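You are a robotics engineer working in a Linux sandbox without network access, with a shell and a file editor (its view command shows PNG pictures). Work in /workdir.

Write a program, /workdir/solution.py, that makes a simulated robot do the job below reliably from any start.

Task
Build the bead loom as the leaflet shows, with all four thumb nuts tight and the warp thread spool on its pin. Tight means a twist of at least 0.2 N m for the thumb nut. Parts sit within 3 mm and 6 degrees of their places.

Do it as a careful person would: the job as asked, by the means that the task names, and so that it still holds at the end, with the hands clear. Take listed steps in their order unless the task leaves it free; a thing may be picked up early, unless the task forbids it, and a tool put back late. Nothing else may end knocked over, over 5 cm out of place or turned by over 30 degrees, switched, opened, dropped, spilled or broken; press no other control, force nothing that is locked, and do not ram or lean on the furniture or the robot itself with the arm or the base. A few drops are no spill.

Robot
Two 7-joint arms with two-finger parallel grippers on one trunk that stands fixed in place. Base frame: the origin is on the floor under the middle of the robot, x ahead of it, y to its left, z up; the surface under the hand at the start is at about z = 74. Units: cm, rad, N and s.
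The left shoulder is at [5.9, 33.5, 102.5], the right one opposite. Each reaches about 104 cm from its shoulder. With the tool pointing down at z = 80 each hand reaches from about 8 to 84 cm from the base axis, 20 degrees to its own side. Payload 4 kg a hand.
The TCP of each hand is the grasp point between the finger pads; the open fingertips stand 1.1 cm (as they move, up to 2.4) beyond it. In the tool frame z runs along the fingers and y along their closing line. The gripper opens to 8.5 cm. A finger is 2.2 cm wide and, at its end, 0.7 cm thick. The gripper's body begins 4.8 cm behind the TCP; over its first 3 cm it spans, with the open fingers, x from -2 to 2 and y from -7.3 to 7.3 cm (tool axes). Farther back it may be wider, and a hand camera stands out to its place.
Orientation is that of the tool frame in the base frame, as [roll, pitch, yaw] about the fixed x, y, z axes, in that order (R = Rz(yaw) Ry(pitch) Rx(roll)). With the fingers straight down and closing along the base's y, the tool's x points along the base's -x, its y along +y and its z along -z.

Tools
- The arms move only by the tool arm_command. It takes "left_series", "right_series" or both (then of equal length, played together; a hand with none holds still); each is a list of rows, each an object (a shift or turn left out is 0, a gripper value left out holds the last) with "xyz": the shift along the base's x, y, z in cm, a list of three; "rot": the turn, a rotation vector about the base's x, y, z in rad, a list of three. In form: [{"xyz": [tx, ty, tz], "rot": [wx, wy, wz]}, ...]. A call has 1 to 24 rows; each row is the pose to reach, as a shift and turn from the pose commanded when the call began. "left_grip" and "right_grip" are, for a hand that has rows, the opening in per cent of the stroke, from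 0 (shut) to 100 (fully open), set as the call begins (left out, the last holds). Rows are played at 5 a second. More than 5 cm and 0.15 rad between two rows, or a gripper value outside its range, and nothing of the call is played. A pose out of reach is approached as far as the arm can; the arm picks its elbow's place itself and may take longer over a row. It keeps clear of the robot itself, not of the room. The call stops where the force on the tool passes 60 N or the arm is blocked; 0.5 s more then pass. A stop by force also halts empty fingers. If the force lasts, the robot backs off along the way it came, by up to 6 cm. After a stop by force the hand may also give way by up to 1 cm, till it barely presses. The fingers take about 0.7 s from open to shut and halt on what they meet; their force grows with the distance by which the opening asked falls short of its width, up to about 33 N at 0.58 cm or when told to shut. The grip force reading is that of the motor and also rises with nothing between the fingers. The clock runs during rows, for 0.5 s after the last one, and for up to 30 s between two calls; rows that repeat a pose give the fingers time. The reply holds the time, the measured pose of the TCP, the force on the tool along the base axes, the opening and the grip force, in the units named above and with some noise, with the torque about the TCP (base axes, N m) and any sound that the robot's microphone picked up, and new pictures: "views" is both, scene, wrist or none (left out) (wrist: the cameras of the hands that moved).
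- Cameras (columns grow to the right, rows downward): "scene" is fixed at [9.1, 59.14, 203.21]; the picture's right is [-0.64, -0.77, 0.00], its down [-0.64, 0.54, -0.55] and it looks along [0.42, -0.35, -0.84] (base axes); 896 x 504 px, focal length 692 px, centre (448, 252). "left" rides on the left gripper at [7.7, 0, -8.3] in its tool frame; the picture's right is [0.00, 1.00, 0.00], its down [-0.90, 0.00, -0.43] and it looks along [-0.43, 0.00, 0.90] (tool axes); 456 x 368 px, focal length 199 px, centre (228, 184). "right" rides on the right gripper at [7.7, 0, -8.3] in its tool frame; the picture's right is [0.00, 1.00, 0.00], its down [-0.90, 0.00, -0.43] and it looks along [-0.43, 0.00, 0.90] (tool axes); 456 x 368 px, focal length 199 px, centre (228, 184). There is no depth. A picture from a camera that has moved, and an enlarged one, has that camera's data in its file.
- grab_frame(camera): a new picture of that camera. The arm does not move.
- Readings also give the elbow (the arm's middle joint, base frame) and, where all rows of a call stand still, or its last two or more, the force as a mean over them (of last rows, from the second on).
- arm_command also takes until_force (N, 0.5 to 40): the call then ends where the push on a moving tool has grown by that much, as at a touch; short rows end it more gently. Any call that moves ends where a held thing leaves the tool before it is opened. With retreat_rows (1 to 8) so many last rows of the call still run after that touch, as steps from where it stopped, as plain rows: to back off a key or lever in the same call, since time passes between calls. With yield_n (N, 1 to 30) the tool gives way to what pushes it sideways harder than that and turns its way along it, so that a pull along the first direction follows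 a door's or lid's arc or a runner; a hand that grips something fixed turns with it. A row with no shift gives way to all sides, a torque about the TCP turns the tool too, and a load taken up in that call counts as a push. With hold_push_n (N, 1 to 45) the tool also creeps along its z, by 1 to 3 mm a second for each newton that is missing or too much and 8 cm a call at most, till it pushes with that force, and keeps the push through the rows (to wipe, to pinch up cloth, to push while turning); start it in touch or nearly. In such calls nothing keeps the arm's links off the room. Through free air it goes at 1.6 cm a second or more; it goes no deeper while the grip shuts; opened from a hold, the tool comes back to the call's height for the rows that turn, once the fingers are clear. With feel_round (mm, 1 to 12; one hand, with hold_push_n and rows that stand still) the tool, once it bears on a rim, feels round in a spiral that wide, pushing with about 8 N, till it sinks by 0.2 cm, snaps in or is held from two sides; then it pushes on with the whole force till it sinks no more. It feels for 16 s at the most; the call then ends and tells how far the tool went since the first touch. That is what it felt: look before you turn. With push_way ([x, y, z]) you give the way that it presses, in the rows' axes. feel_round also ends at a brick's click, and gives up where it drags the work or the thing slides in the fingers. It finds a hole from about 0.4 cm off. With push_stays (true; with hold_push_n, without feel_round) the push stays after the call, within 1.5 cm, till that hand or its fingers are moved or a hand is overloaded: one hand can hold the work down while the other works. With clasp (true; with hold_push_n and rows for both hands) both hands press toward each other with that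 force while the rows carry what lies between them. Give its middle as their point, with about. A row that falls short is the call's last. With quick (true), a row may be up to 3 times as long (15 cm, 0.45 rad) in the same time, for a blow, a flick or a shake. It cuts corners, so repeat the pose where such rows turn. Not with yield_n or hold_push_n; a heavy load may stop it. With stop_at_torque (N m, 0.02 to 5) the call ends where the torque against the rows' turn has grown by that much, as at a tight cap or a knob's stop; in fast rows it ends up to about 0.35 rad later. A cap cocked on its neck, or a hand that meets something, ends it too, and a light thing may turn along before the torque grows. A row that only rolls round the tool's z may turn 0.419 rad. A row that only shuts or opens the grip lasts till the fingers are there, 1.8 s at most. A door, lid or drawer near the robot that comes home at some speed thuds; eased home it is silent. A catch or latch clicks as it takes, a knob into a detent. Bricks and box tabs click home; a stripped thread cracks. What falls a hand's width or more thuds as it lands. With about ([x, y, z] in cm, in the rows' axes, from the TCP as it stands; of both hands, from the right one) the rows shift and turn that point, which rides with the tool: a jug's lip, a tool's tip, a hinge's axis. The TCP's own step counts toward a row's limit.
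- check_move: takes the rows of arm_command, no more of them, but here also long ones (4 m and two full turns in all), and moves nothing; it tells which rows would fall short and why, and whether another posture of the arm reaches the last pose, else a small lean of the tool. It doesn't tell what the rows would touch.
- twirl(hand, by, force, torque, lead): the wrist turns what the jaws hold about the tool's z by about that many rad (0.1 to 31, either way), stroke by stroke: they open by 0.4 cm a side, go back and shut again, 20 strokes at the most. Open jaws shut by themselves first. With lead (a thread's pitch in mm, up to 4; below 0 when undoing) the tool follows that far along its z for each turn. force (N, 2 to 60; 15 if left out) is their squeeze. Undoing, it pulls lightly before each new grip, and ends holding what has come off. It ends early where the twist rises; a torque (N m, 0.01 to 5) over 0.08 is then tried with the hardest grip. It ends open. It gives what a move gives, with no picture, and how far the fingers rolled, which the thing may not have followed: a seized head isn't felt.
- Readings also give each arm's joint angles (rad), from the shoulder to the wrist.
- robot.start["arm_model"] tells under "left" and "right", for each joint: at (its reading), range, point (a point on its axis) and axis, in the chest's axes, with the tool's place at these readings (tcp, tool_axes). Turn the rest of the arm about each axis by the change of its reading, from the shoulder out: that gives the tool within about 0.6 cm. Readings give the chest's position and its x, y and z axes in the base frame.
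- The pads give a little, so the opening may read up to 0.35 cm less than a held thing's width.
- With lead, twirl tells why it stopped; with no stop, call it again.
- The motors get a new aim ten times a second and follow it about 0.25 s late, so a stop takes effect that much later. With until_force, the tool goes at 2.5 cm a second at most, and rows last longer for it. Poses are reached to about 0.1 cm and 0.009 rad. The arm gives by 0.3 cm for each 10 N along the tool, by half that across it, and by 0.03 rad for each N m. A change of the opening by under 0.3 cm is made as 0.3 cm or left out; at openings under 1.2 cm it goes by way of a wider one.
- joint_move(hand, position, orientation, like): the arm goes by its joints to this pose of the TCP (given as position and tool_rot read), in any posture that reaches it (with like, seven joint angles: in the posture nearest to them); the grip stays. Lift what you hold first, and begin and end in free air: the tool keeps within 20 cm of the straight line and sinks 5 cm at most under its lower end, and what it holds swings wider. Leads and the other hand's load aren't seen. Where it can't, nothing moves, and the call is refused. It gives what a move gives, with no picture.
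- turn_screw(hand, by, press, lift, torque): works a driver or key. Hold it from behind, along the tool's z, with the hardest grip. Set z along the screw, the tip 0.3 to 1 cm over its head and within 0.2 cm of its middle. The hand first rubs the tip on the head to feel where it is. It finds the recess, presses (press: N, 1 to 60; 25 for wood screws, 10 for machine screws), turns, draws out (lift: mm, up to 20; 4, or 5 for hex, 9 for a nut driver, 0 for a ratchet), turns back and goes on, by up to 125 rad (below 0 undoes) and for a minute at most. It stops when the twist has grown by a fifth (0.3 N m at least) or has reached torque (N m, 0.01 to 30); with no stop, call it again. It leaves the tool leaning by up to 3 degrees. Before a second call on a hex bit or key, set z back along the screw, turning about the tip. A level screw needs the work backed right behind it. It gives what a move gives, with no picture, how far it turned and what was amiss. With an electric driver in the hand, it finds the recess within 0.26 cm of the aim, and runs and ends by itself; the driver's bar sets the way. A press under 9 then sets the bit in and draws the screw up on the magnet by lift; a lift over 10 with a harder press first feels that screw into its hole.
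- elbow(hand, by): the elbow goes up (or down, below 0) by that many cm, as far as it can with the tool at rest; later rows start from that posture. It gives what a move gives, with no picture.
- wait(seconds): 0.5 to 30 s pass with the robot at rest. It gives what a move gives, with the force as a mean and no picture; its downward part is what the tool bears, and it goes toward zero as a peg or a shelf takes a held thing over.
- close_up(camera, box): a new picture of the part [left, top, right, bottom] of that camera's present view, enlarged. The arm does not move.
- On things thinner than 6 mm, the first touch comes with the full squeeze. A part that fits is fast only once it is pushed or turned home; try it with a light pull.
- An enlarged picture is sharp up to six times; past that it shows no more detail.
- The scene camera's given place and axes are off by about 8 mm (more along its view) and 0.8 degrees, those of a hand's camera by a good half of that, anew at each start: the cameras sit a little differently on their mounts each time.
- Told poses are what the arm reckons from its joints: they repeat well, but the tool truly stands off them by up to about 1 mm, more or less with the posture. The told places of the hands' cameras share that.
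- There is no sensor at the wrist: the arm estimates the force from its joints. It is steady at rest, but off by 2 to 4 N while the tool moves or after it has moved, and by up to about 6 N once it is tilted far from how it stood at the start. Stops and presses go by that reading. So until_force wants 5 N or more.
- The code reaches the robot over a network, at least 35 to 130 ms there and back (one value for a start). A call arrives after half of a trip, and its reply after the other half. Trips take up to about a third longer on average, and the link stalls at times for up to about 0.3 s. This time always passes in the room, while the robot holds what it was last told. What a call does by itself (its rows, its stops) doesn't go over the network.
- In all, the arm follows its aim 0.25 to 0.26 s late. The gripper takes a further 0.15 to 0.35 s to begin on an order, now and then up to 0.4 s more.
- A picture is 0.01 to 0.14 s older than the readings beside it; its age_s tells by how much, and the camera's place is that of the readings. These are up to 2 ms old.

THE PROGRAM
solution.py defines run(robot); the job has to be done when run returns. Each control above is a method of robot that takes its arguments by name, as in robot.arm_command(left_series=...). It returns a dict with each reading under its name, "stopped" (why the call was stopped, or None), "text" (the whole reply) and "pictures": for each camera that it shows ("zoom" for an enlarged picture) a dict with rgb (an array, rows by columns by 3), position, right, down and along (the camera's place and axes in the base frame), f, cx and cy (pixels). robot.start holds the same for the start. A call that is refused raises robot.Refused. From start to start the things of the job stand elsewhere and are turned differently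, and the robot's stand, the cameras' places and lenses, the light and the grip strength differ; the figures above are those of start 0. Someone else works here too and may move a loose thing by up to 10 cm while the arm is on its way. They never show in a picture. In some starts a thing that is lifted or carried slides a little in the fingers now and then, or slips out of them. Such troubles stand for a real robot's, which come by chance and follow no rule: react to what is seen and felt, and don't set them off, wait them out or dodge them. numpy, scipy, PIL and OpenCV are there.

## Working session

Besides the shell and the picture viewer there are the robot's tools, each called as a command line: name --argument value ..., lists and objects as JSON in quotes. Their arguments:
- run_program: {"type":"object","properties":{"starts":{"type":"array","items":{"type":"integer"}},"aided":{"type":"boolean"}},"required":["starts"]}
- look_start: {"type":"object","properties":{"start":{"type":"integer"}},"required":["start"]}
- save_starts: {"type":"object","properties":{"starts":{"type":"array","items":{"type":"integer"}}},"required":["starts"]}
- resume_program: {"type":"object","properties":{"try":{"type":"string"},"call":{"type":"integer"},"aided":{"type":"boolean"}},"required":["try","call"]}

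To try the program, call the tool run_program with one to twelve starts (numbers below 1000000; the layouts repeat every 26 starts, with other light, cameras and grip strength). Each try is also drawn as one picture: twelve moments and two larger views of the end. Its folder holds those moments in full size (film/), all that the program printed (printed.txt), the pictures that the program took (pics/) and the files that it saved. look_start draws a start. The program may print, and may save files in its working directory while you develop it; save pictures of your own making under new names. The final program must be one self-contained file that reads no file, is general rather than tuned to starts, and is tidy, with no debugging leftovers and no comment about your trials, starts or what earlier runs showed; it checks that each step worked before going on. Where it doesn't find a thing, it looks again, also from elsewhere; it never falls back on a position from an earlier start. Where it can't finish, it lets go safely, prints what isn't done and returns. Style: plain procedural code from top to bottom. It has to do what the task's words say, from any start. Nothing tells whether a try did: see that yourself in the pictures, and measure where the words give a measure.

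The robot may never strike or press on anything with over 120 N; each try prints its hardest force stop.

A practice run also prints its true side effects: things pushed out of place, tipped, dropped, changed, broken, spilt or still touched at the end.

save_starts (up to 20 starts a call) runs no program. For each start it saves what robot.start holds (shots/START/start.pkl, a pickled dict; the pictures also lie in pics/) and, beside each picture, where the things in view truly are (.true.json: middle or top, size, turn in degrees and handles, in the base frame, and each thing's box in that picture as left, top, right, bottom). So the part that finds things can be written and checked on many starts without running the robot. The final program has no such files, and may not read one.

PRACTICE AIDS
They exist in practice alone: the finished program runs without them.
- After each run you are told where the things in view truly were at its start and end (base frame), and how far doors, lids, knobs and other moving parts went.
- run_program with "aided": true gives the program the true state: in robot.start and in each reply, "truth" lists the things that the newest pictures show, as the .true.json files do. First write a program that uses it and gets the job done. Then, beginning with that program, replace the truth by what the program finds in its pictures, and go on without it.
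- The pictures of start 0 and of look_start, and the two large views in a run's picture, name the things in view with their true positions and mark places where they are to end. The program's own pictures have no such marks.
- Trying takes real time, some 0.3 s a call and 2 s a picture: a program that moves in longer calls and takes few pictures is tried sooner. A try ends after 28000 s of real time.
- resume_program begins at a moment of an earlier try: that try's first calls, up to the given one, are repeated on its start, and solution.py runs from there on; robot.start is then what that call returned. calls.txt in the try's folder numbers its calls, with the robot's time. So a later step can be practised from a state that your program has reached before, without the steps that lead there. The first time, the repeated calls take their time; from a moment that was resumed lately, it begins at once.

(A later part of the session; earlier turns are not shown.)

```bash
cd /workdir && cat src/e_plan.py
```

```text
# ---------------------------------------------------------------- choosing grasps

# For each part: its width in the jaws, and how high in its own frame the fingertips may end.
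GRIPS = {"side": (1.6, (1.6, 2.5)), "rail": (1.6, (0.2,)), "roller": (2.4, (-0.95,)), "bridge": (1.4, (1.4,)),
         "nut": (2.55, (0.45,)), "spool": (3.15, (1.8,)), "stud": (0.6, (3.0,))}

# For each part that can be set upright again: its width along x, and where the jaws can take it so.
PIVOTS = {"side": (4.5, ((-12.25, 0, 4.05), (12.25, 0, 4.05))), "bridge": (7.0, ((0, 0, 2.4),)),
          "nut": (2.55, ((0, 0, 1.08),)), "spool": (3.15, ((0, 0, 2.5),))}
TAKE_MARGINS = (0.9, 0.55, 0.3)  # between each finger and the part
PUT_MARGINS = (0.5, 0.3)


def make_grasp(width, point, tilt, lean=0.0, cost=0.0, across=False):
    """A grasp in a part's frame. The fingertips end at the height of the point; the jaws close along y, or across."""
    tool = make_pose(turn=(lean, 0, 0)) @ tilted((0, 0, 0), 0, tilt)
    tool = make_pose(turn=across * np.pi / 2 * UP) @ tool
    pads = np.array(point) + (np.cos(tilt) + 0.75 * np.sin(tilt)) * UP
    return {"tool": shifted(tool, pads - (tip_reach(width) - 1) * tool[:3, 2]), "width": width,
            "cost": cost + 3 * tilt + 12 * abs(lean), "square": lean == 0 and not across, "lie": 0, "margin": np.inf}


def upright_grasps(kind):
    """The ways to take an upright part. Those that aren't square only serve to fetch it from afar."""
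    width, heights = GRIPS[kind]
    tilts = (0, 0.15, 0.3, 0.45, 0.6, 0.75)
    shifts = (0, 3, -3) if kind in ("side", "rail") else (0,)
    grasps = [make_grasp(width, (x, 0, z), tilt, cost=0.5 * abs(x) + 2 * (z - heights[0]))
              for x in shifts for z in heights for tilt in tilts]
    if kind in ("side", "rail", "bridge"):
        grasps += [make_grasp(width, (x, 0, heights[0] + 0.9 * abs(lean)), tilt, lean, 0.3 * abs(x))
                   for x in ((0,) if kind == "bridge" else (0, -6, -11)) for tilt in (0, 0.3, 0.6)
                   for lean in (0.15, -0.15, 0.3, -0.3, 0.42, -0.42)]
        grasps += [dict(make_grasp(width, (x, 0, heights[0]), tilt, cost=0.5 * abs(x)), square=False)
                   for x in (-7, -11) for tilt in tilts if kind != "bridge"]
    if kind == "roller":
        grasps += [make_grasp(7.0, (0, 0, z), tilt, cost=3, across=True)
                   for tilt, z in ((0.3, 0.3), (0.5, 0.15), (0.7, 0.05), (0.9, -0.1))]
    if kind == "nut":
        grasps = [dict(grasp, square=index == 0) for index, grasp in enumerate(grasps)]
    return grasps


def pivot_grasps(kind, lie):
    """The ways to take a part that has fallen over, with the jaws closing along the line about which it has to turn.

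    The "lie" of each is the angle at which it can set the part down: near enough to upright (to lying, if it is upside
    down) for it to settle there, or else the one that it has.
    """
    width, points = PIVOTS[kind]
    goal = 0 if lie < 2 else LIES[kind][-2]
    grasps = []
    for point, side, swing in product(points, (-1, 1), np.arange(-0.6, 0.8, 0.1)):
        if kind not in ROUND and side * swing < -0.01:  # its teeth can only be reached from their open side
            continue
        options = []
        for depth in (0.9, 0.6, 0.35, 0.1):
            tool = make_pose(point, (-lie, 0, 0)) @ tilted((0, 0, 0), side * np.pi / 2, swing)
            tool = tool @ make_pose((0, 0, depth - tip_reach(width)))
            clear = [angle for angle in (goal, goal + 0.1, goal + 0.2, goal + 0.28, lie)
                     if -0.65 < swing - side * (lie - angle) < 1.0
                     and lowest([hand_at(resting(kind, angle) @ tool, width)]) > 0.14]
            if lie in clear:
                cost = 2 * abs(swing) + 3 * (0.9 - depth) + (12 if clear[0] == lie else 6 * (clear[0] - goal))
                options.append({"tool": tool, "width": width, "cost": cost, "square": False, "lie": clear[0],
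                                "margin": 0.35 if kind == "side" else np.inf})
        grasps += sorted(options, key=lambda grasp: grasp["cost"])[:1]
    return grasps


@lru_cache(maxsize=None)
def grasps_of(kind, lie=0):
    return upright_grasps(kind) if lie == 0 else pivot_grasps(kind, lie) if kind in PIVOTS else []


def alike(kind, pose, lie=0):
    """The poses in which the part looks the same as in this one."""
    return [pose @ make_pose(turn=turn * UP) for turn in np.arange(0, 6.28, turn_period(kind, lie))]


def overhead(kind, pose, grasp):
    """The tool's pose at the height of travel, straight over where it holds the part."""
    tool = pose @ grasp["tool"]
    return shifted(tool, max(CARRY - lowest([make_thing(kind, pose), hand_at(tool, grasp["width"])]), 0) * UP)


def reach_cost(hand, kind, pose, grasp):
    tool = pose @ grasp["tool"]
    if norm(wrist_of(hand, tool)) > REACH:
        return np.inf
    return max(strain(hand, tool), strain(hand, overhead(kind, pose, grasp)))


def free_opening(pose, grasp, obstacles, margins):
    """The widest of these openings with which the hand can come straight down to the grasp, or None."""
    tool = pose @ grasp["tool"]
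    fixtures = [thing for thing in obstacles if thing["kind"] == "leaflet"]
    for opening in [min(grasp["width"] + 2 * min(margin, grasp["margin"]), STROKE) for margin in margins]:
        hands = [hand_at(shifted(tool, height * UP), opening) for height in (0, 2, 4.5, 8)]
        if lowest(hands[:1]) > 0.1 and clearance(hands, fixtures, 1.5) > 1.2 and clearance(hands, obstacles, 0.3) > 0.12:
            return opening
    return None


def reachable_ends(hand, kind, pose, grasp, lie=0):
    """The alike poses at which the hand reaches this grasp, each with its cost, the easiest first."""
    ends = [(reach_cost(hand, kind, same, grasp), same) for same in alike(kind, pose, lie)]
    return sorted([end for end in ends if end[0] < np.inf], key=lambda end: end[0])


def free_end(ends, grasp, obstacles, margins):
    """The first of these ends that leaves room for the hand: its pose and the opening; or None."""
    for _, pose in ends:
        opening = free_opening(pose, grasp, obstacles, margins)
        if opening:
            return {"pose": pose, "opening": opening}
    return None


def grasp_cost(hand, grasp):
    """Grasps that have gone wrong before come later."""
    return grasp["cost"] + 0.5 * world["failures"].count((hand, id(grasp))) ** 2


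def plan_direct(parts, seat):
    """The easiest way to take one of these parts and set it in its seat with the same grasp, or None."""
    kind, options = parts[0]["kind"], []
    for hand in HANDS:
        for grasp in [grasp for grasp in grasps_of(kind) if grasp["square"]]:
            puts = reachable_ends(hand, kind, seat, grasp)
            for part in [part for part in parts if puts and part["lie"] == 0]:
                takes = reachable_ends(hand, kind, part["pose"], grasp)
                if takes:
                    cost = grasp_cost(hand, grasp) + takes[0][0] + puts[0][0] + 0.02 * norm(centre_of(part) - seat[:3, 3])
                    options.append((cost, hand, part, grasp, takes, puts))
    for _, hand, part, grasp, takes, puts in sorted(options, key=lambda option: option[0]):
        obstacles = without(all_things(), part)
        take = free_end(takes, grasp, obstacles, TAKE_MARGINS)
        put = take and free_end(puts, grasp, obstacles, PUT_MARGINS)
        if put:
            return {"hand": hand, "part": part, "grasp": grasp, "take": take, "put": put}
    return None


def ways_to_take(parts):
    """The ways in which a hand can take one of these parts, the easiest first."""
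    options = []
    for part in parts:
        for hand in HANDS:
            for grasp in grasps_of(part["kind"], part["lie"]):
                takes = reachable_ends(hand, part["kind"], part["pose"], grasp, part["lie"])
                if takes:
                    options.append((grasp_cost(hand, grasp) + takes[0][0], hand, part, grasp, takes))
    for _, hand, part, grasp, takes in sorted(options, key=lambda option: option[0]):
        take = free_end(takes, grasp, without(all_things(), part), TAKE_MARGINS)
        if take:
            yield {"hand": hand, "part": part, "grasp": grasp, "take": take}


def free_ground(obstacles):
    """For each cell of the table's map, how far it is to the nearest obstacle or to the table's edge."""
    free = world["top"].astype(np.uint8)
    for thing in obstacles:
        rows, columns = cell_of(apply(thing["pose"], thing["shape"]["corners"]))
        cv2.fillConvexPoly(free, cv2.convexHull(np.c_[columns, rows].astype(np.int32)), 0)
    return cv2.distanceTransform(free, cv2.DIST_L2, 3) * CELL


def free_spot(hand, kind, pose, grasp, lie, obstacles, onward=()):
    """Where the hand can set the part on the table at this angle, near this pose; or None.

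    onward lists hands with grasps, one of which has to reach the part there.
    """
    room, rest = free_ground(obstacles), resting(kind, lie)
    spots = GRID[::8, ::8][room[::8, ::8] > 4]
    found = []
    for spot in spots[np.argsort(norm(spots - pose[:2, 3]))]:
        for turn in np.arange(-3.2, 3, 0.4):
            there = make_pose((*spot, 0), (yaw_of(pose) + turn) * UP) @ rest
            if room[cell_of(apply(there, SHAPES[kind]["edges"][::7, :3]))].min() < 2.5:
                continue
            cost = 0.15 * norm(spot - pose[:2, 3]) + 0.5 * abs(turn) + reach_cost(hand, kind, there, grasp)
            if onward and cost < np.inf:
                sames = alike(kind, there, lie)
                cost += min(strain(other, shifted(same @ way["tool"], CARRY * UP), REACH - 1) + way["cost"]
                            for other, way in onward for same in sames[::len(sames) // 6 + 1])
            if cost < np.inf:
                found.append((cost, there))
        if len(found) > 250:
            break
    put = free_end(sorted(found, key=lambda end: end[0]), grasp, obstacles, PUT_MARGINS)
    return put and dict(put, lie=lie)


def next_grasps(part, seat):
    """The hands and grasps for a part's next move: to its seat or, if it has fallen over, upright."""
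    kind, lie = part["kind"], part["lie"]
    ways = sorted(product(HANDS, grasps_of(kind, lie)), key=lambda way: way[1]["cost"])
    if lie:
        return [(hand, grasp) for hand, grasp in ways if grasp["lie"] != lie][:4]
    return [(hand, grasp) for hand, grasp in ways
            if seat is not None and grasp["square"] and reachable_ends(hand, kind, seat, grasp)][:8]


def plan_relay(parts, seat=None, keep_out=()):
    """A way to move one of these parts to a free spot on the table, setting it upright if need be; or None."""
    tried = []
    for plan in ways_to_take(parts):
        hand, part, grasp = plan["hand"], plan["part"], plan["grasp"]
        if (hand, id(grasp)) not in tried and len(tried) < 12:
            tried.append((hand, id(grasp)))
            onward = next_grasps(part, seat) if grasp["lie"] == part["lie"] else ()
            obstacles = without(all_things(), part) + list(keep_out)
            plan["put"] = free_spot(hand, part["kind"], plan["take"]["pose"], grasp, grasp["lie"], obstacles, onward)
            if plan["put"]:
                return plan
    return None
```

```bash
cd /workdir && cat src/f_job.py
```

```text
# ---------------------------------------------------------------- keeping track of the table

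def missing(kind):
    held = [arm["held"] for arm in arms.values() if arm["held"]]
    return COUNTS[kind] - sum(thing["kind"] == kind for thing in all_things() + held)


def forget(part):
    """Takes note that this loose part has to be sought again."""
    world["loose"], world["lost_near"] = without(world["loose"], part), centre_of(part)


def move_loom(pose):
    """Takes the base to be at this pose, and with it all that has been fitted."""
    shift = pose @ inverse(world["base"]["pose"])
    for thing in [world["base"]] + world["fitted"]:
        thing["pose"] = shift @ thing["pose"]


def locate_loom(views, anywhere=False):
    """Measures the loom anew, as one thing. False if it doesn't show."""
    loom, others = joined([world["base"]] + world["fitted"]), world["loose"] + world["fixtures"]
    stayed, moved = dict(loom), dict(loom)
    confirm(views, stayed, others, reaches=(0.3, 0.15))
    confirm(views, moved, others)
    found = moved if moved["score"] > stayed["score"] + 0.02 else stayed
    if anywhere and found["score"] < 0.7:
        found = max(found, find_loom(views, loom, world["fixtures"]) or found, key=lambda guess: guess["score"])
    print('   loom %.2f %.2f %.2f' % (stayed['score'], moved['score'], found['score']), (inverse(loom['pose']) @ found['pose'])[:2, 3], '%.4f' % turn_of(inverse(loom['pose']) @ found['pose'])[2], found['spread'][:2])  #D
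    if found["score"] > LEAST_SCORE["base"]:
        move_loom(found["pose"])
    return found["score"] > LEAST_SCORE["base"]


def check_loom(hand, views):
    """Measures the loom in these views, or else from farther off. It has to be about where it was."""
    before = world["base"]["pose"]
    if not locate_loom(views):
        locate_loom(views_of(hand, centre_of(world["base"]), height=27), anywhere=True)
        raise Trouble("the base didn't show where it was")
    if norm(apply(world["base"]["pose"] - before, SHAPES["base"]["corners"])).max() > 2:
        raise Trouble("the base has been moved")


def review(views, parts):
    """Measures these loose parts anew, and forgets those that are gone."""
    for part in parts:
        others, trial = without(all_things(), part), dict(part)
        match = colour_match(views, part, others)
        if match is None:
            continue
        if confirm(views, trial, others) > LEAST_SCORE[part["kind"]]:
            part.update(trial)
        elif match < 0.3:
            print('   gone', part['kind'], centre_of(part), match, trial['score'])  #D
            forget(part)


def survey_poses(hand):
    """Places from which the camera sees the table; all of them are higher than the leaflet."""
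    s, z = SIGN[hand], world["table"]
    return [tilted((50, 38 * s, z + 31), 0, 0), tilted((64, 44 * s, z + 33), 0, 0.5),
            tilted((64, 6 * s, z + 32), -0.3 * s, 0.7), tilted((48, 6 * s, z + 31), -1.4 * s, 0.2),
            tilted((52, 26 * s, z + 31), 1.3 * s, 0.3)]


def views_of(hand, point, headings=(0, -1.6, 1.3), height=19, aside=0):
    """Views of a point from some sides, as far as the arm gets there: from above, or aslant from this far aside."""
    take_turn(hand)
    inward = (SHOULDERS[hand] - point)[:2] / norm((SHOULDERS[hand] - point)[:2])
    views = []
    for heading in SIGN[hand] * np.array(headings):
        for back in range(0 if aside else 4, 44, 2):
            near = point[:2] + back * inward + aside * np.array([np.cos(heading), np.sin(heading)])
            tool = tilted((*near, world["table"] + height), heading, 0 if aside else 0.25)
            if strain(hand, tool, REACH - 1) < np.inf and clearance(moving_things(hand, tool), world["fixtures"]) > 2.5:
                travel(hand, tool)
                views.append(look(hand))
                break
    return views


def nearer_hand(point):
    return "left" if point[1] > centre_of(world["base"])[1] / 2 else "right"


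def find_missing(views):
    """Adds the missing parts that show in these views, after a close look at how each one rests."""
    for kind in COUNTS:
        for _ in range(missing(kind)):
            part = find_part(views, kind, all_things(), LIES[kind])
            if part is None:
                break
            print('   found', kind, centre_of(part), '%.2f' % part['score'], part['lie'])  #D
            if len(LIES[kind]) > 1:
                hand = nearer_hand(centre_of(part))
                set_opening(hand, STROKE)
                part = best_lie(views_of(hand, centre_of(part), (-2.2, -0.7, 0.7, 2.2), 12, 9), part, all_things())
            if part is not None:
                print('   rests', kind, centre_of(part), '%.2f' % part['score'], part['lie'], '%.2f' % yaw_of(part['pose']))  #D
                world["loose"].append(part)


def search(kind):
    """Looks for missing parts: first where one was lost, then, if this kind is still wanted, all over the table."""
    views = []
    if world["lost_near"] is not None:
        hand = nearer_hand(world["lost_near"])
        set_opening(hand, STROKE)
        views = views_of(hand, world["lost_near"], height=24)
    else:
        for hand in HANDS:
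            take_turn(hand)
            set_opening(hand, STROKE)
            for tool in survey_poses(hand):
                travel(hand, shifted(tool, np.r_[np.random.uniform(-3, 3, 2), 0]))
                views.append(look(hand))
    locate_loom(views, anywhere=True)
    review(views, world["loose"])
    world["lost_near"] = None
    find_missing(views)


def get_ready(robot):
    """Brings both arms into their working posture, surveys the table and calibrates the cameras."""
    world.update(robot=robot, table=74.0, mount={hand: NOMINAL_MOUNT for hand in HANDS},
                 top=np.ones(GRID.shape[:2], bool), base=None, fitted=[], loose=[], fixtures=[], failures=[], lost_near=None)
    note(robot.start)
    pictures = {hand: [robot.start["pictures"][hand]] for hand in HANDS}
    for hand, arm in arms.items():
        arm.update(held=None, parked=False)
        take_posture(hand, survey_poses(hand)[0])
    for hand in HANDS:
        for tool in survey_poses(hand):
            go(hand, tool)
            pictures[hand].append(play(hand, [arms[hand]["aim"]], views="wrist")["pictures"][hand])
        go(hand, survey_poses(hand)[0])
    world["gains"] = {hand: colour_cast(pictures[hand]) for hand in HANDS}
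    views = [make_view(hand, picture, STROKE) for hand in HANDS for picture in pictures[hand]]
    base = world["base"] = find_loom(views, make_thing("base", np.eye(4)), [])
    if base is None:
        raise Trouble("the base isn't to be seen")
    calibrate(views, [base], (2.0, 1.2, 0.6, 0.3))
    world["top"] = table_top(views, base)
    leaflet = find_leaflet(views, [base])
    world["fixtures"] = [leaflet] if leaflet else []
    for kind, count in COUNTS.items():
        for _ in range(count):
            part = find_part(views, kind, all_things(), (0,))
            world["loose"] += [part] if part else []
    print('   found', [(t['kind'], round(float(t['score']), 2)) for t in world['loose']], leaflet and leaflet['pose'][:2, 3])  #D
    for hand in HANDS:
        close = views_of(hand, centre_of(base) + (0, 8 * SIGN[hand], 0), (1.4, 0, -1.4, -2.6), 15)
        review(close, world["loose"])
        calibrate([view for view in views if view["hand"] == hand] + close, [base] + world["loose"], (0.6, 0.3, 0.15, 0.15))
        print('mount', hand, (inverse(NOMINAL_MOUNT) @ world['mount'][hand])[:3, 3], turn_of(inverse(NOMINAL_MOUNT) @ world['mount'][hand]))  #D


# ---------------------------------------------------------------- taking and putting down

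def look_at_part(hand, part, grasp):
    """Measures the part from where the hand is about to take it. It has to be about where it was."""
    tool, above = part["pose"] @ grasp["tool"], overhead(part["kind"], part["pose"], grasp)
    behind = tool @ make_pose((0, 0, (above[2, 3] - tool[2, 3]) / tool[2, 2]))
    is_free = strain(hand, behind) < np.inf and clearance([hand_at(behind, STROKE)], world["fixtures"]) > 2
    take_turn(hand)
    travel(hand, behind if is_free else above)
    set_opening(hand, STROKE)
    views, before = [look(hand)], dict(part)
    if confirm(views, dict(part), without(all_things(), part)) < 0.6:
        print('   second look', confirm(views, dict(part), without(all_things(), part)))  #D
        views += views_of(hand, centre_of(part), (-1.2, 1.2))
    part["score"] = 0
    review(views, [near for near in world["loose"] if gap(near, part, 6) < 6])
    print('   seen', part['kind'], '%.2f' % part['score'], centre_of(part), centre_of(part) - centre_of(before))  #D
    if part["score"] == 0:
        forget(part)
    if part["score"] == 0 or norm(centre_of(part) - centre_of(before)) > 1.5:
        raise Trouble(f"the {part['kind']} isn't where it was")


def close_on(hand, kind, pose, grasp, opening):
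    """Comes down on the thing and grips it. False if the hand meets something on the way or doesn't get hold of it."""
    arm, tool = arms[hand], pose @ grasp["tool"]
    travel(hand, overhead(kind, pose, grasp))
    set_opening(hand, opening)
    if press(hand, tool, 9, 0.5) and norm(arm["tool"][:3, 3] - tool[:3, 3]) > 0.3:
        print('   met something', (arm['tool'] - tool)[:3, 3], arm['force'])  #D
        return False
    set_opening(hand, 0)
    print('   grip', hand, kind, arm['width'], (inverse(tool) @ arm['tool'])[:3, 3], turn_of(inverse(tool) @ arm['tool']), arm['joints'])  #D
    if -0.3 < arm["width"] - grasp["width"] < (0.3 if grasp["square"] else 1.5):
        return True
    set_opening(hand, opening)
    return False


def take(plan):
    hand, part, grasp = plan["hand"], plan["part"], plan["grasp"]
    arm, kind = arms[hand], part["kind"]
    part["pose"] = plan["take"]["pose"]
    look_at_part(hand, part, grasp)
    opening = free_opening(part["pose"], grasp, without(all_things(), part), TAKE_MARGINS)
    if opening is None:
        raise Trouble(f"there is no room to take the {kind}")
    if not close_on(hand, kind, part["pose"], grasp, opening):
        forget(part)
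        raise Trouble(f"the fingers didn't get hold of the {kind}")
    # Shutting the jaws has centred the part between them; the rest of the arm's miss stays.
    miss = inverse(arm["tool"]) @ part["pose"] @ grasp["tool"]
    arm.update(held=part, grasp=grasp, source={"pose": part["pose"], "opening": opening, "lie": part["lie"]},
               in_hand=make_pose(miss[:3, 3] * (1, 0, 1), turn_of(miss) * (0, 1, 0)) @ inverse(grasp["tool"]))
    world["loose"] = without(world["loose"], part)
    rise(hand)


def look_holding(hand):
    """A view with a part in the hand. Notes how the part has slid in the fingers, if it clearly has."""
    arm, view = arms[hand], look(hand)
    if arm["grasp"]["square"]:
        part, bare = view["carried"][0], dict(view, carried=[])
        kept, slid = dict(part), dict(part)
        confirm([bare], kept, all_things(), (0.04, 0, 0.04, 0, 0.003, 0), (0.15,))
        confirm([bare], slid, all_things(), (0.6, 0, 0.6, 0, 0.15, 0), (0.8, 0.4, 0.2, 0.15))
        slide = inverse(part["pose"]) @ slid["pose"]
        print('   held %.2f %.2f' % (kept['score'], slid['score']), slide[[0, 2], 3], '%.3f' % turn_of(slide)[1], slid['spread'][[0, 2, 4]], 'w', arm['width'])  #D
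        if slid["score"] > max(kept["score"] + 0.15, 0.5) and norm(slide[:3, 3]) + 3 * norm(turn_of(slide)) > 0.35:
            print('   SLID')  #D
            view["carried"], arm["in_hand"] = [slid], inverse(view["tool"]) @ slid["pose"]
    return view


def let_go(hand, opening):
    arms[hand]["held"] = None
    set_opening(hand, max(opening, arms[hand]["width"] + 0.5))
    rise(hand)


def put_down(hand, put):
    """Sets the held part on the table. If that is to change how it rests, it has to be sought there."""
    arm = arms[hand]
    part = dict(arm["held"], pose=put["pose"])
    travel(hand, overhead(part["kind"], put["pose"], arm["grasp"]))
    look_holding(hand)
    tool = put["pose"] @ inverse(arm["in_hand"])
    if strain(hand, tool, REACH + 0.6) == np.inf or lowest([hand_at(tool, put["opening"])]) < 0:
        tool = put["pose"] @ arm["grasp"]["tool"]
    go(hand, shifted(tool, 3 * UP), 2.0)
    press(hand, shifted(tool, -0.15 * UP), 6)
    print('   put', (arm['tool'] - tool)[:3, 3], arm['width'], arm['joints'])  #D
    let_go(hand, put["opening"])
    world["loose"].append(part)
    if put["lie"] != part["lie"]:
        forget(part)
        travel(hand, survey_poses(hand)[0])
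        take_posture(hand, survey_poses(hand)[0])


def relay(plan):
    print('relay', plan['hand'], plan['part']['kind'], centre_of(plan['part']), '->', plan['put']['pose'][:2, 3], 'cost %.1f' % plan['grasp']['cost'], plan['grasp']['square'], plan['part']['lie'], plan['grasp']['lie'])  #D
    world["plan"] = plan
    take(plan)
    put_down(plan["hand"], plan["put"])


def clear_hands():
    """After a step has gone wrong: sets what a hand holds on the table, and lifts the hands clear."""
    for hand, arm in arms.items():
        for afresh in (True, False):
            try:
                rise(hand)
                if arm["held"]:
                    part, pose = arm["held"], arm["tool"] @ arm["in_hand"]
                    put = afresh and free_spot(hand, part["kind"], pose, arm["grasp"], part["lie"], all_things())
                    put_down(hand, put or arm["source"])
            except Trouble as trouble:
                print(f"While clearing the hand: {trouble}.")


# ---------------------------------------------------------------- bringing the base within reach

def loom_seat(x, y, z, yaw=0.0):
    return make_pose((x, y, z), yaw * UP)


def studs_in_reach(base, margin):
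    """Whether a hand can stand upright over each stud, as it must to turn the nut."""
    def reach(hand, stud):
        return norm(np.r_[stud[:2], world["table"] + CARRY + 2.9 + WRIST] - SHOULDERS[hand])

    return all(min(reach(hand, stud) for hand in HANDS) < REACH - margin
               for stud in apply(base, [(x, y, 0) for x, y in STUDS]))


def plan_drag():
    """The shortest pull that brings the studs within reach, with the parts that lie in its way."""
    loom, options = joined([world["base"]] + world["fitted"]), []
    for angle in np.arange(-0.6, 0.61, 0.2):
        shifts = [length * np.array([-np.cos(angle), np.sin(angle), 0]) for length in np.arange(1, 20, 0.5)]
        shift = next((shift for shift in shifts if studs_in_reach(shifted(loom["pose"], shift), 1.2)), None)
        if shift is not None:
            swept = [dict(loom, pose=shifted(loom["pose"], share * shift)) for share in (0.5, 1.15)]
            in_way = [part for part in world["loose"] if clearance([part], swept) < 1.5]
            off_table = not world["top"][cell_of(apply(swept[1]["pose"], SHAPES["base"]["corners"]))].all()
            options.append((norm(shift) + 4 * abs(angle) + 8 * len(in_way) + 30 * off_table, shift, swept, in_way))
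    if not options:
        raise Trouble("the base is out of reach")
    return min(options, key=lambda option: option[0])[1:]


def drag_base():
    """Clears the way and pulls the base nearer by the stud that is next to its middle."""
    shift, swept, in_way = plan_drag()
    print('drag', shift, [part['kind'] for part in in_way])  #D
    if in_way:
        plan = plan_relay(in_way[:1], keep_out=swept)
        if plan is None:
            raise Trouble(f"a {in_way[0]['kind']} lies in the base's way")
        return relay(plan)
    seat = min((loom_seat(-STUD, y, 0) for y in (-STUD, STUD)), key=lambda seat: (world["base"]["pose"] @ seat)[0, 3])
    options = [(cost + grasp["cost"], hand, grasp, pose) for hand in HANDS for grasp in grasps_of("stud")[:4]
               for cost, pose in reachable_ends(hand, "stud", world["base"]["pose"] @ seat, grasp)]
    for _, hand, grasp, pose in sorted(options, key=lambda option: option[0]):
        if free_opening(pose, grasp, world["loose"] + world["fixtures"], (1.0,)):
            break
    else:
        raise Trouble("no hand can get at the base's stud")
    seat = inverse(world["base"]["pose"]) @ pose
    check_loom(hand, views_of(hand, pose[:3, 3], (0,)))
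    if not close_on(hand, "stud", world["base"]["pose"] @ seat, grasp, 2.6):
        raise Trouble("the fingers didn't get hold of the base's stud")
    start = arms[hand]["tool"]
    press(hand, shifted(arms[hand]["aim"], shift), 20, 0.5)
    move_loom(shifted(world["base"]["pose"], (arms[hand]["tool"] - start)[:3, 3] * (1, 1, 0)))
    let_go(hand, 2.6)
    locate_loom(views_of(hand, centre_of(world["base"]), (0, -1.4)), anywhere=True)


# ---------------------------------------------------------------- building the loom

# The leaflet's steps: the part, its seats in the loom's frame, and how high it is when it begins to go in.
STEPS = [
    ("side", [loom_seat(0, y, BASE_TOP) for y in (-STUD, STUD)], STUD_TOP),
    ("roller", [loom_seat(x, 0, BASE_TOP + 3.52, np.pi / 2) for x in (-ROLLER_X, ROLLER_X)], BASE_TOP + 5.3),
    ("bridge", [loom_seat(x, 0, BASE_TOP + 2.75, np.pi / 2) for x in (-BRIDGE_X, BRIDGE_X)], BASE_TOP + 4),
    ("rail", [loom_seat(0, y, BASE_TOP + 4) for y in (-STUD, STUD)], STUD_TOP),
    ("nut", [loom_seat(x, y, BASE_TOP + 5.2) for x, y in STUDS], STUD_TOP),
    ("spool", [loom_seat(PIN_X, 0, BASE_TOP)], PIN_TOP),
]


def true_seat(kind, seat, views):
    """Where the part belongs. Rollers and bridges lie in the sides, which have some play on their studs."""
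    pose = world["base"]["pose"] @ seat
    if kind in ("roller", "bridge"):
        sides = [dict(thing) for thing in world["fitted"] if thing["kind"] == "side"]
        others = [thing for thing in all_things() if thing["kind"] != "side"]
        fit(views, sides, (0.05, 0.05, 0.01, 0.005, 0.001, 0.01), others, (0.3, 0.15))
        notches = [apply(side["pose"], [(seat[0, 3], 0, 0), (-seat[0, 3], 0, 0)]) for side in sides]
        notches = [pair[norm(pair - pose[:3, 3]).argmin()] for pair in notches]
        pose = shifted(pose, (np.mean(notches, 0) - pose[:3, 3]) * (1, 1, 0))
    return pose


def wiggle(hand, tool, size):
    """Pushes the held part down lightly while it goes round in a spiral and turns a little to and fro."""
    start = shifted(tool, (arms[hand]["aim"][2, 3] - tool[2, 3]) * UP)
    angles = np.arange(1, 24) * 0.82
    poses = [make_pose(start[:3, 3] + size * angle / angles[-1] * np.array([np.cos(angle), np.sin(angle), 0]),
                       0.06 * size * np.sin(0.6 * angle) * UP) @ shifted(start, -start[:3, 3]) for angle in angles]
    play(hand, poses + [start], hold_push_n=5, push_way=[0, 0, -1])


def lower_in(hand, tool):
    """Lowers the held part till it sits, feeling for the way where it catches. False if it stays high."""
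    arm = arms[hand]
    for size in (0, 0.2, 0.35, 0.35):
        if size:
            wiggle(hand, tool, size)
        press(hand, shifted(tool, -0.3 * UP), 6)
        print('   pushed', size, 'left %.2f' % (arm['tool'][2, 3] - tool[2, 3]), (arm['tool'] - tool)[:2, 3], arm['force'])  #D
        if arm["tool"][2, 3] - tool[2, 3] < 0.35:
            return True
    return False


def roll(hand, angle, **options):
    """Turns the tool about its own axis, clockwise as seen from behind it."""
    steps = np.linspace(0, angle, int(abs(angle) / 0.15) + 2)[1:]
    return play(hand, [arms[hand]["aim"] @ make_pose(turn=step * UP) for step in steps], **options)


def start_thread(hand, tool, feel):
    """Sets the nut on its stud and turns it under a light push. True if it then holds against a light pull."""
    arm = arms[hand]
    press(hand, tool, 6, 0.15)
    print('   touched %.2f' % (arm['tool'][2, 3] - tool[2, 3]), (arm['tool'] - tool)[:2, 3])  #D
    if feel:
        wiggle(hand, tool, 0.3)
    for share in (0.5, 1):
        roll(hand, share * (arm["roll"] + 2.6), hold_push_n=5)
        print('   rolled %.2f' % (arm['tool'][2, 3] - tool[2, 3]), (arm['tool'] - tool)[:2, 3], '%.2f' % arm['roll'], arm['force'])  #D
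    readings = []
    for lift in (0.25, 0.3, -0.3):
        play(hand, [shifted(arm["aim"], lift * UP)] * 3)
        readings.append(arm["tool"][2, 3] + 0.03 * arm["force"][2])
    print('   pull test %.2f' % (readings[1] - readings[0]))  #D
    return readings[1] - readings[0] < 0.08


def insert(hand, seat, entry):
    """Carries the held part to its seat and lowers it in, measuring the loom and the part on the way."""
    arm = arms[hand]
    kind, depth = arm["held"]["kind"], entry - seat[2, 3]
    top = overhead(kind, world["base"]["pose"] @ seat, arm["grasp"])
    views = []
    for forward in (8, 5, 2, 0):
        tool = shifted(top, forward * top[:3, 0] * (1, 1, 0) + 4 * UP)
        if strain(hand, tool) < np.inf and clearance(moving_things(hand, tool), world["fixtures"]) > 2.5:
            travel(hand, tool)
            views.append(look_holding(hand))
            break
    travel(hand, top)
    views.append(look_holding(hand))
    check_loom(hand, views)
    for attempt in range(2):
        tool = true_seat(kind, seat, views) @ inverse(arm["in_hand"])
        must_go(hand, shifted(tool, (depth + 1.5) * UP), 2.0)
        views = views[:2 * (attempt == 0)] + [look_holding(hand)]
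        check_loom(hand, views)
        tool = true_seat(kind, seat, views) @ inverse(arm["in_hand"])
        if kind == "nut" and (norm(arm["in_hand"][:2, 3]) > 0.2 or arm["in_hand"][2, 2] > -0.998):
            raise Trouble("the nut has slid in the fingers")
        must_go(hand, shifted(tool, (depth + 2) * UP), 2.0)
        must_go(hand, shifted(tool, (depth + 0.7) * UP), 0.5)
        print('   miss', (arm['tool'] - tool)[:2, 3], turn_of(inverse(tool) @ arm['tool']))  #D
        if start_thread(hand, tool, attempt > 0) if kind == "nut" else lower_in(hand, tool):
            return
        go(hand, shifted(arm["aim"], (tool[2, 3] + depth + 1.5 - arm["aim"][2, 3]) * UP), 0.5)
    raise Trouble(f"the {kind} doesn't go in")


def tighten(hand, height):
    """Runs the nut down its stud and turns it on with the hardest grip, till the pads slip.

    height is that of the tool with the nut home. True if the twist of a tight nut was felt, and then felt again.
    """
    arm, felt = arms[hand], 0
    arm["held"] = None
    for count in range(8):
        reply = note(world["robot"].twirl(hand=hand, by=20, lead=1.0, torque=0.25))
        lose_aim(hand)
        print('   twirl', arm['tool'][:3, 3], '%.2f' % height, reply['stopped'], reply.get('fingers rolled'), reply.get('strokes'), NUTS())  #D
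        felt += any(sign in (reply["stopped"] or "") for sign in ("rose to the torque", "turns too hard"))
        go(hand, tool_pose((*arm["tool"][:2, 3], height + 0.15), bearing(hand, arm["tool"]) + 1), 1.0)
        if felt or count == 7:
            set_opening(hand, 0)
            roll(hand, 2)
            print('   hard stroke', NUTS())  #D
            set_opening(hand, 3.6)
        if felt == 2:
            return True
    return False


def measure_seated(hand, kind, seat):
    """The part as it shows in or near its seat, or None; and whether it is within the task's limits."""
    set_opening(hand, STROKE)
    views = [look(hand)]
    for more in (False, True):
        if more:
            views += views_of(hand, (world["base"]["pose"] @ seat)[:3, 3], (-1.2, 1.2))
        part = make_thing(kind, world["base"]["pose"] @ seat)
        world["fitted"].append(part)
        locate_loom(views)
        world["fitted"].pop()
        score = confirm(views, part, all_things(), (0.3, 0.3, 0.3 * (kind in ROUND), 0, 0, 0.03), (0.6, 0.3, 0.15))
        error = inverse(world["base"]["pose"] @ seat) @ part["pose"]
        print('   seated %.2f' % score, error[:3, 3], turn_of(error))  #D
        if score > 0.45 and norm(error[:3, 3]) < 0.3 and norm(turn_of(error)) < 0.08:
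            return part, True
    return (part if score > 0.45 else None), False


def seat_part(plan, seat, entry):
    """Takes a part, sets it in its seat and checks that it is there."""
    hand, kind = plan["hand"], plan["part"]["kind"]
    put = inverse(world["base"]["pose"]) @ plan["put"]["pose"]
    if kind == "nut":  # wind the wrist back, so that the first turn can be a long one
        wound = bearing(hand, plan["put"]["pose"] @ plan["grasp"]["tool"]) + 2
        put = put @ make_pose(turn=(wound - yaw_of(plan["put"]["pose"])) * UP)
    print('fit', kind, hand, 'cost %.2f' % plan['grasp']['cost'], centre_of(plan['part']), '->', plan['put']['pose'][:2, 3], plan['take']['opening'], plan['put']['opening'])  #D
    world["plan"] = plan
    take(plan)
    insert(hand, put, entry)
    is_tight = kind == "nut" and tighten(hand, (world["base"]["pose"] @ put @ plan["grasp"]["tool"])[2, 3])
    let_go(hand, plan["put"]["opening"])
    part, is_seated = measure_seated(hand, kind, put)
    if is_seated or is_tight:
        world["fitted"].append(dict(make_thing(kind, world["base"]["pose"] @ put), seat=seat))
    elif part is not None:
        world["loose"].append(part)
        raise Trouble(f"the {kind} doesn't sit right")
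    else:
        world["lost_near"] = (world["base"]["pose"] @ put)[:3, 3]
        raise Trouble(f"the {kind} isn't in its seat")


def next_move(kind, seat, entry):
    """One move toward filling this seat: pulling the base nearer, a search, moving a part on the table, or seating it."""
    parts = [part for part in world["loose"] if part["kind"] == kind]
    if not parts or world["lost_near"] is not None:
        return search(kind)
    if not studs_in_reach(world["base"]["pose"], 0.3) and not world["fitted"]:
        return drag_base()
    plan = plan_direct(parts, world["base"]["pose"] @ seat)
    if plan is not None:
        return seat_part(plan, seat, entry)
    plan = plan_relay(parts, world["base"]["pose"] @ seat)
    if plan is not None:
        return relay(plan)
    forget(parts[0])
    raise Trouble(f"no hand can bring a {kind} to its seat")


def is_filled(seat):
    return any(thing["seat"] is seat for thing in world["fitted"])


def build():
    for kind, seats, entry in STEPS:
        for seat in sorted(seats, key=lambda seat: -(world["base"]["pose"] @ seat)[0, 3]):
            for _ in range(14):
                world["plan"] = None
                try:
                    next_move(kind, seat, entry)
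                except Trouble as trouble:
                    print(f"Trying again: {trouble}.")
                    if world["plan"]:
                        world["failures"].append((world["plan"]["hand"], id(world["plan"]["grasp"])))
                    clear_hands()
                if is_filled(seat):
                    break
            else:
                raise Trouble(f"a {kind} couldn't be fitted")


def run(robot):
    try:
        get_ready(robot)
        build()
        print("The loom is built.")
    except (Trouble, robot.Refused) as trouble:
        left = [kind for kind, seats, _ in STEPS for seat in seats if not is_filled(seat)]
        print(f"The loom isn't finished: {trouble}. Not fitted: {', '.join(left)}.")
        clear_hands()
    for hand in HANDS:
        try:
            park(hand)
        except Trouble as trouble:
            print(f"The hand stays where it is: {trouble}.")
```

```bash
cd /workdir && cat dev/ed.py dev/t12.py /tmp/d.py; cat dev/dv.py; cat dev/x0.py
```

```text
def sub(f,a,b,n=1):
    s=open(f).read(); assert s.count(a)>=1,(f,a); open(f,'w').write(s.replace(a,b,n))
def cut(f,start,end,new):
    s=open(f).read(); i=s.index(start); j=s.index(end,i) if end else len(s); open(f,'w').write(s[:i]+new+s[j:])
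import glob
A,B,C,D,E,F=[(glob.glob('/workdir/src/%s_*.py'%k)+[None])[0] for k in 'abcdef']
# offline planning over the layouts, from the true places
import json,glob
exec(open('/workdir/dev/dv.py').read())
for f in sorted(glob.glob('/workdir/src/[d-z]_*.py')): exec(compile(open(f).read(),f,'exec'))
for i in map(int,sys.argv[1:]):
    T={}
    for f in glob.glob(f'/workdir/shots/{i}/**/*.true.json',recursive=True):
        J=json.load(open(f)); J=J if isinstance(J,list) else J.get('things',J)
        for t in J: T[t['name'],tuple(t['centre'])]=t
    th=[true_thing(t) for t in T.values() if t['name'] in KIND]
    base=[t for t in th if t['kind']=='base'][0]; c=centre_of(base)
    lf=make_thing('leaflet',make_pose((max([c[0]+14]+[apply(t['pose'],t['shape']['corners'])[:,0].max()+3 for t in th if abs(centre_of(t)[1]-c[1])<22]),c[1],74)))
    world.update(table=74.,base=base,fitted=[],loose=without(th,base),fixtures=[lf],failures=[],top=(GRID[...,0]>c[0]-19)&(GRID[...,1]<64)&(GRID[...,1]>-54))
    for a in arms.values(): a.update(held=None)
    t0=time.time(); out=['%d n%d'%(i,len(th))]
    def do(plan): plan['part']['pose']=plan['put']['pose']
    if i==4: lf['pose']=shifted(lf['pose'],(4,0,0))
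    while not studs_in_reach(base['pose'],.3):
        shift,swept,in_way=plan_drag()
        if in_way:
            p=plan_relay(in_way[:1],keep_out=swept)
            if not p: out.append('NOCLEAR'); break
            do(p); out.append('clear-'+in_way[0]['kind'])
        else: move_loom(shifted(base['pose'],shift)); out.append('drag%.0f,%.0f'%tuple(shift[:2]))
    for kind,seats,entry in STEPS:
        for seat in sorted(seats,key=lambda seat:-(base['pose']@seat)[0,3]):
            for _ in range(3):
                parts=[p for p in world['loose'] if p['kind']==kind]
                if not parts: break
                p=plan_direct(parts,base['pose']@seat)
                if p:
                    do(p); world['loose']=without(world['loose'],p['part']); world['fitted'].append(p['part']); out.append('%s%s%.1f'%(kind[:2],p['hand'][0].upper(),p['grasp']['cost'])+('' if p['take']['opening']>p['grasp']['width']+1.7 else '!%.1f'%(p['take']['opening']-p['grasp']['width']))); break
                p=plan_relay(parts,base['pose']@seat)
                if not p: out.append('NOWAY-%s%s'%(kind,[centre_of(q)[:2].round() for q in parts])); break
                out.append('[relay %s %s%.1f %s>%s]'%(kind,p['hand'][0],p['grasp']['cost'],centre_of(p['part'])[:2].round(),p['put']['pose'][:2,3].round())); do(p)
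    print(' '.join(out),'%.0fs'%(time.time()-t0),flush=True)
import sys; sys.argv=['x','4']
exec(open('/workdir/dev/t12.py').read())
p=[t for t in world['loose'] if t['kind']=='rail'][0]
print(p['pose'],lf['pose'][:3,3],centre_of(base))
for hand in HANDS:
  for g in grasps_of('rail'):
    e=reachable_ends(hand,'rail',p['pose'],g)
    if e:
        t=e[0][1]@g['tool']; h=[hand_at(t,3)]
        print(hand,'%.1f'%g['cost'],t[:3,3],t[:3,2],'low %.2f'%lowest(h),'leaf %.1f'%clearance(h,[lf]),'obst %.2f'%clearance(h,without(all_things(),p)), free_end(e,g,without(all_things(),p),TAKE_MARGINS) is not None)
import pickle,glob,sys,time
from PIL import Image
for f in sorted(glob.glob('/workdir/src/[a-c]_*.py')): exec(compile(open(f).read(),f,'exec'))
np.set_printoptions(precision=3,suppress=True,linewidth=170)
KIND={'loom base':'base','loom side':'side','loom top rail':'rail','warp roller':'roller','spring bridge':'bridge','warp thread spool':'spool','thumb nut':'nut'}
def true_thing(t):
    k=KIND[t['name']]; y=np.radians(t['yaw']); c=np.array(t['centre'],float); c[2]=t['foot_top_z'][0]
    if k in('roller','bridge'): y+=np.pi/2
    if k=='roller': c[2]+=1.3
    if k=='base':
        y+=np.pi; c[:2]+=2.85*np.array([np.cos(y),np.sin(y)])
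    return make_thing(k,make_pose(c,(0,0,y)))
def loadlog(f):
    L,T=pickle.load(open(f,'rb'))
    world['gains']={h:colour_cast([p for p in L if p['hand']==h and p['tag']=='survey']) for h in HANDS}
    world['mount']={h:NOMINAL_MOUNT.copy() for h in HANDS}; world['table']=74.0; world['top']=np.ones(GRID.shape[:2],bool)
    V=[dict(make_view(p['hand'],p,p['width']),tag=p['tag']) for p in L]
    return V,[true_thing(t) for t in T if t['name'] in KIND]
PAL=np.array([[128,128,128],[0,200,200],[255,230,0],[120,60,20],[255,0,80],[0,0,0]],np.uint8)
def draw(view,things,others=(),k=1,reach=.15):
    im=cv2.resize(view['rgb'].astype(np.uint8),None,fx=k,fy=k,interpolation=cv2.INTER_CUBIC)
    for t in things:
        l=outline(view,t,list(things)+list(others)); f=match_edges(view,l,reach)
        for p,g,s in zip(l['pixels'],f,l['scale']):
            u,v=(p*k).astype(int); im[max(v-(k>1),0):v+1,max(u-(k>1),0):u+1]=(0,255,0) if abs(g)<1+.1*s else (255,0,255)
    return im
def show(ims,cols=4,out='/tmp/a.png'):
    ims=list(ims); ims+=[ims[0]*0]*(-len(ims)%cols)
    Image.fromarray(np.vstack([np.hstack(ims[i:i+cols]) for i in range(0,len(ims),cols)])).save(out)
def off(a,b):
    d=inverse(b['pose'])@a['pose']; return np.r_[d[:3,3],np.degrees(turn_of(d))]

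def loadlooks(run):
    L,g=pickle.load(open('/workdir/runs/%s/looks.pkl'%run,'rb'))
    world['gains']=g; world['table']=74.0; world['top']=np.ones(GRID.shape[:2],bool)
    world['mount']={h:NOMINAL_MOUNT.copy() for h in HANDS}
    for l in L: world['mount'][l['hand']]=l['mount']
    for l in L:
        v=l['view']=make_view(l['hand'],l['pic'],l['width'])
        if l['held']: v['carried']=[make_thing(l['held'][0],v['tool']@l['held'][1])]
        l['T']=[make_thing(*t) for t in l['things']]
    return L
import numpy as np
np.set_printoptions(precision=3, suppress=True, linewidth=200)
from scipy.spatial.transform import Rotation as Rot
H='left'
def show(tag,r):
    T=[(t['name'],t['centre'],t['yaw'],t.get('tilt')) for t in (r.get('truth') or []) if t['name']=='loom base' or (t['name']=='thumb nut' and t['centre'][2]>75.5)]
    print(tag,'t',r['time'],r[H+'_position'],'F',r[H+'_ft_force'],'M',r[H+'_wrist_torque'],'w',r[H+'_width'],'q7',r[H+'_joint angles'][6],r['stopped'],T,[l for l in r['text'].split('\n') if 'heard' in l or 'felt' in l or 'since' in l],flush=True)
    return r
def cmd(robot,tag,rows,**kw):
    return show(tag,robot.arm_command(**{H+'_series':rows},**kw))
def line(d,n): return [{'xyz':list(np.array(d,float)*k/n)} for k in range(1,n+1)]
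def roll(a,step=0.4):
    n=int(np.ceil(abs(a)/step)); return [{'rot':[0,0,-a*k/n]} for k in range(1,n+1)]
STILL=[{'xyz':[0,0,0]}]*4
```

```bash
cd /workdir && python3 /tmp/d.py 2>&1 | tail -40; ls shots/4 shots/4/pics
```

```text
4 n14 clear-nut drag-3,0 siL0.0 siL0.4 roL1.8 roR0.4 brL1.4 brR0.4 raL0.4 NOWAY-rail[array([84.,  9.])] nuL0.0 nuL0.0 nuL0.0 [relay nut r0.9 [ 79. -13.]>[ 69. -15.]] nuR0.0 spR0.0 2s
[[ 0.  -1.   0.  84.2]
 [ 1.   0.   0.   9. ]
 [ 0.   0.   1.  74. ]
 [ 0.   0.   0.   1. ]] [92.   9.1 74. ] [66.     9.1   78.075]
left 5.0 [83.634  9.    76.845] [ 0.408 -0.    -0.913] low -0.20 leaf 3.0 obst 1.83 False
left 5.0 [83.634  9.    76.845] [ 0.408 -0.    -0.913] low -0.20 leaf 3.0 obst 1.83 False
left 4.5 [83.808  9.41  76.914] [ 0.282 -0.296 -0.913] low -0.07 leaf 3.0 obst 3.00 False
left 5.9 [83.659  9.41  76.966] [ 0.39  -0.296 -0.872] low -0.17 leaf 3.0 obst 2.17 False
left 5.4 [83.861  9.784 76.813] [ 0.244 -0.565 -0.788] low -0.06 leaf 3.0 obst 3.00 False
left 6.8 [83.733  9.784 76.873] [ 0.337 -0.565 -0.754] low -0.16 leaf 3.0 obst 2.75 False
left 5.4 [83.79  15.    76.796] [ 0.296 -0.    -0.955] low -0.09 leaf 3.0 obst 2.26 False
left 6.8 [83.634 15.    76.845] [ 0.408 -0.    -0.913] low -0.20 leaf 3.0 obst 1.43 False
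left 6.3 [83.808 15.41  76.914] [ 0.282 -0.296 -0.913] low -0.07 leaf 3.0 obst 2.39 False
left 7.7 [83.659 15.41  76.966] [ 0.39  -0.296 -0.872] low -0.17 leaf 3.0 obst 1.46 False
left 7.2 [83.861 15.784 76.813] [ 0.244 -0.565 -0.788] low -0.06 leaf 3.0 obst 2.22 False
left 8.6 [83.733 15.784 76.873] [ 0.337 -0.565 -0.754] low -0.16 leaf 3.0 obst 1.78 False
left 6.9 [83.79  20.    76.796] [ 0.296 -0.    -0.955] low -0.09 leaf 3.0 obst 1.78 False
left 8.3 [83.634 20.    76.845] [ 0.408 -0.    -0.913] low -0.20 leaf 3.0 obst 1.09 False
left 7.8 [83.808 20.41  76.914] [ 0.282 -0.296 -0.913] low -0.07 leaf 3.0 obst 1.60 False
left 9.2 [83.659 20.41  76.966] [ 0.39  -0.296 -0.872] low -0.17 leaf 3.0 obst 0.66 False
left 8.7 [83.861 20.784 76.813] [ 0.244 -0.565 -0.788] low -0.06 leaf 3.0 obst 1.57 False
left 10.1 [83.733 20.784 76.873] [ 0.337 -0.565 -0.754] low -0.16 leaf 3.0 obst 0.69 False
right 6.8 [83.733  8.216 76.873] [ 0.337  0.565 -0.754] low -0.16 leaf 3.0 obst 3.00 False
right 7.7 [83.659  2.59  76.966] [ 0.39   0.296 -0.872] low -0.17 leaf 3.0 obst 2.02 False
right 8.6 [83.733  2.216 76.873] [ 0.337  0.565 -0.754] low -0.16 leaf 3.0 obst 2.05 False
right 9.2 [83.659 -2.41  76.966] [ 0.39   0.296 -0.872] low -0.17 leaf 3.0 obst 2.43 False
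right 8.7 [83.861 -2.784 76.813] [ 0.244  0.565 -0.788] low -0.06 leaf 3.0 obst 3.00 False
right 10.1 [83.733 -2.784 76.873] [ 0.337  0.565 -0.754] low -0.16 leaf 3.0 obst 3.00 False
shots/4:
pics
start.pkl

shots/4/pics:
000_left.json
000_left.png
000_left.true.json
000_right.json
000_right.png
000_right.true.json
000_scene.json
000_scene.png
000_scene.true.json
```

look_start --start 30

```text
time: 0.0
left_position: [51.42, 17.73, 102.28]
left_tool_rot: [3.14, -0.002, -3.14]
left_ft_force: [0.0, 0.0, 0.0]
left_wrist_torque: [0.0, 0.0, 0.0]
left_width: 8.53
left_gripper_force: 0.0
left_joint angles: [-0.168, 0.56, -0.845, 1.363, 0.417, 1.401, 2.47]
left_elbow: [27.5, 37.39, 138.4]
right_position: [41.49, -19.8, 107.72]
right_tool_rot: [3.142, 0.0, 3.141]
right_ft_force: [0.0, 0.0, 0.0]
right_wrist_torque: [0.0, 0.0, 0.0]
right_width: 8.53
right_gripper_force: 0.0
right_joint angles: [-0.518, 0.387, -1.246, 1.55, 0.368, 1.468, 2.4]
right_elbow: [18.88, -41.4, 141.7]
chest position: [0.0, 0.01, 102.48]
chest axes: [[1.0, 0.0, 0.0], [0.0, 1.0, 0.0], [0.0, 0.0, 1.0]]
pictures: runs/014_start30/pics/000_scene.png, runs/014_start30/pics/000_right.png, runs/014_start30/pics/000_left.png
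```

View /workdir/runs/014_start30/pics/000_scene.png

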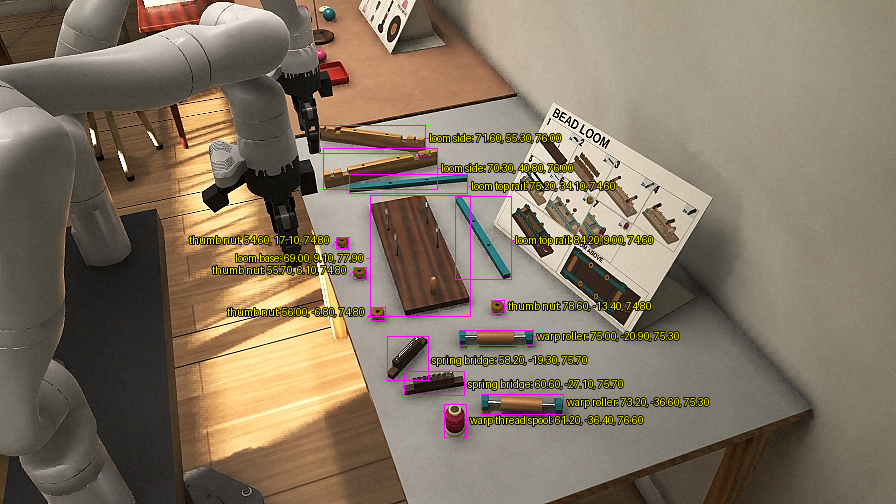

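```bash
cd /workdir && grep -n "lean" src_013/e_plan.py | head -20; grep -n "lowest" src_013/e_plan.py; ls runs | head -50; grep -h -A6 "relay .* rail.*False" runs/*/log.txt | head -60
```

```text
9:def make_grasp(width, point, tilt, lean=0.0, cost=0.0, across=False):
11:    tool = make_pose(turn=(lean, 0, 0)) @ tilted((0, 0, 0), 0, tilt)
15:            "cost": cost + 3 * tilt + 12 * abs(lean), "square": lean == 0 and not across}
26:        grasps += [make_grasp(width, (x, 0, heights[0] + 0.9 * abs(lean)), tilt, lean, 0.3 * abs(x))
28:                   for lean in (0.15, -0.15, 0.3, -0.3, 0.42, -0.42)]
53:    return shifted(tool, max(CARRY - lowest([make_thing(kind, pose), hand_at(tool, grasp["width"])]), 0) * UP)
69:        if lowest(hands[:1]) > 0.1 and clearance(hands, fixtures, 1.5) > 1.2 and clearance(hands, obstacles, 0.3) > 0.12:
003_start2
004_start9
005_start9
006_start9
007_start22
007_start4
007_start9
008_start1
008_start22
008_start6
009_start12
009_start13
009_start25
009_start3
009_start6
009_start8
010_start19
010_start2
010_start3
010_start9
011_start3
012_start3
013_start26
013_start27
013_start29
013_start31
013_start33
013_start35
013_start36
013_start37
013_start40
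013_start41
013_start42
013_start43
014_start30
```

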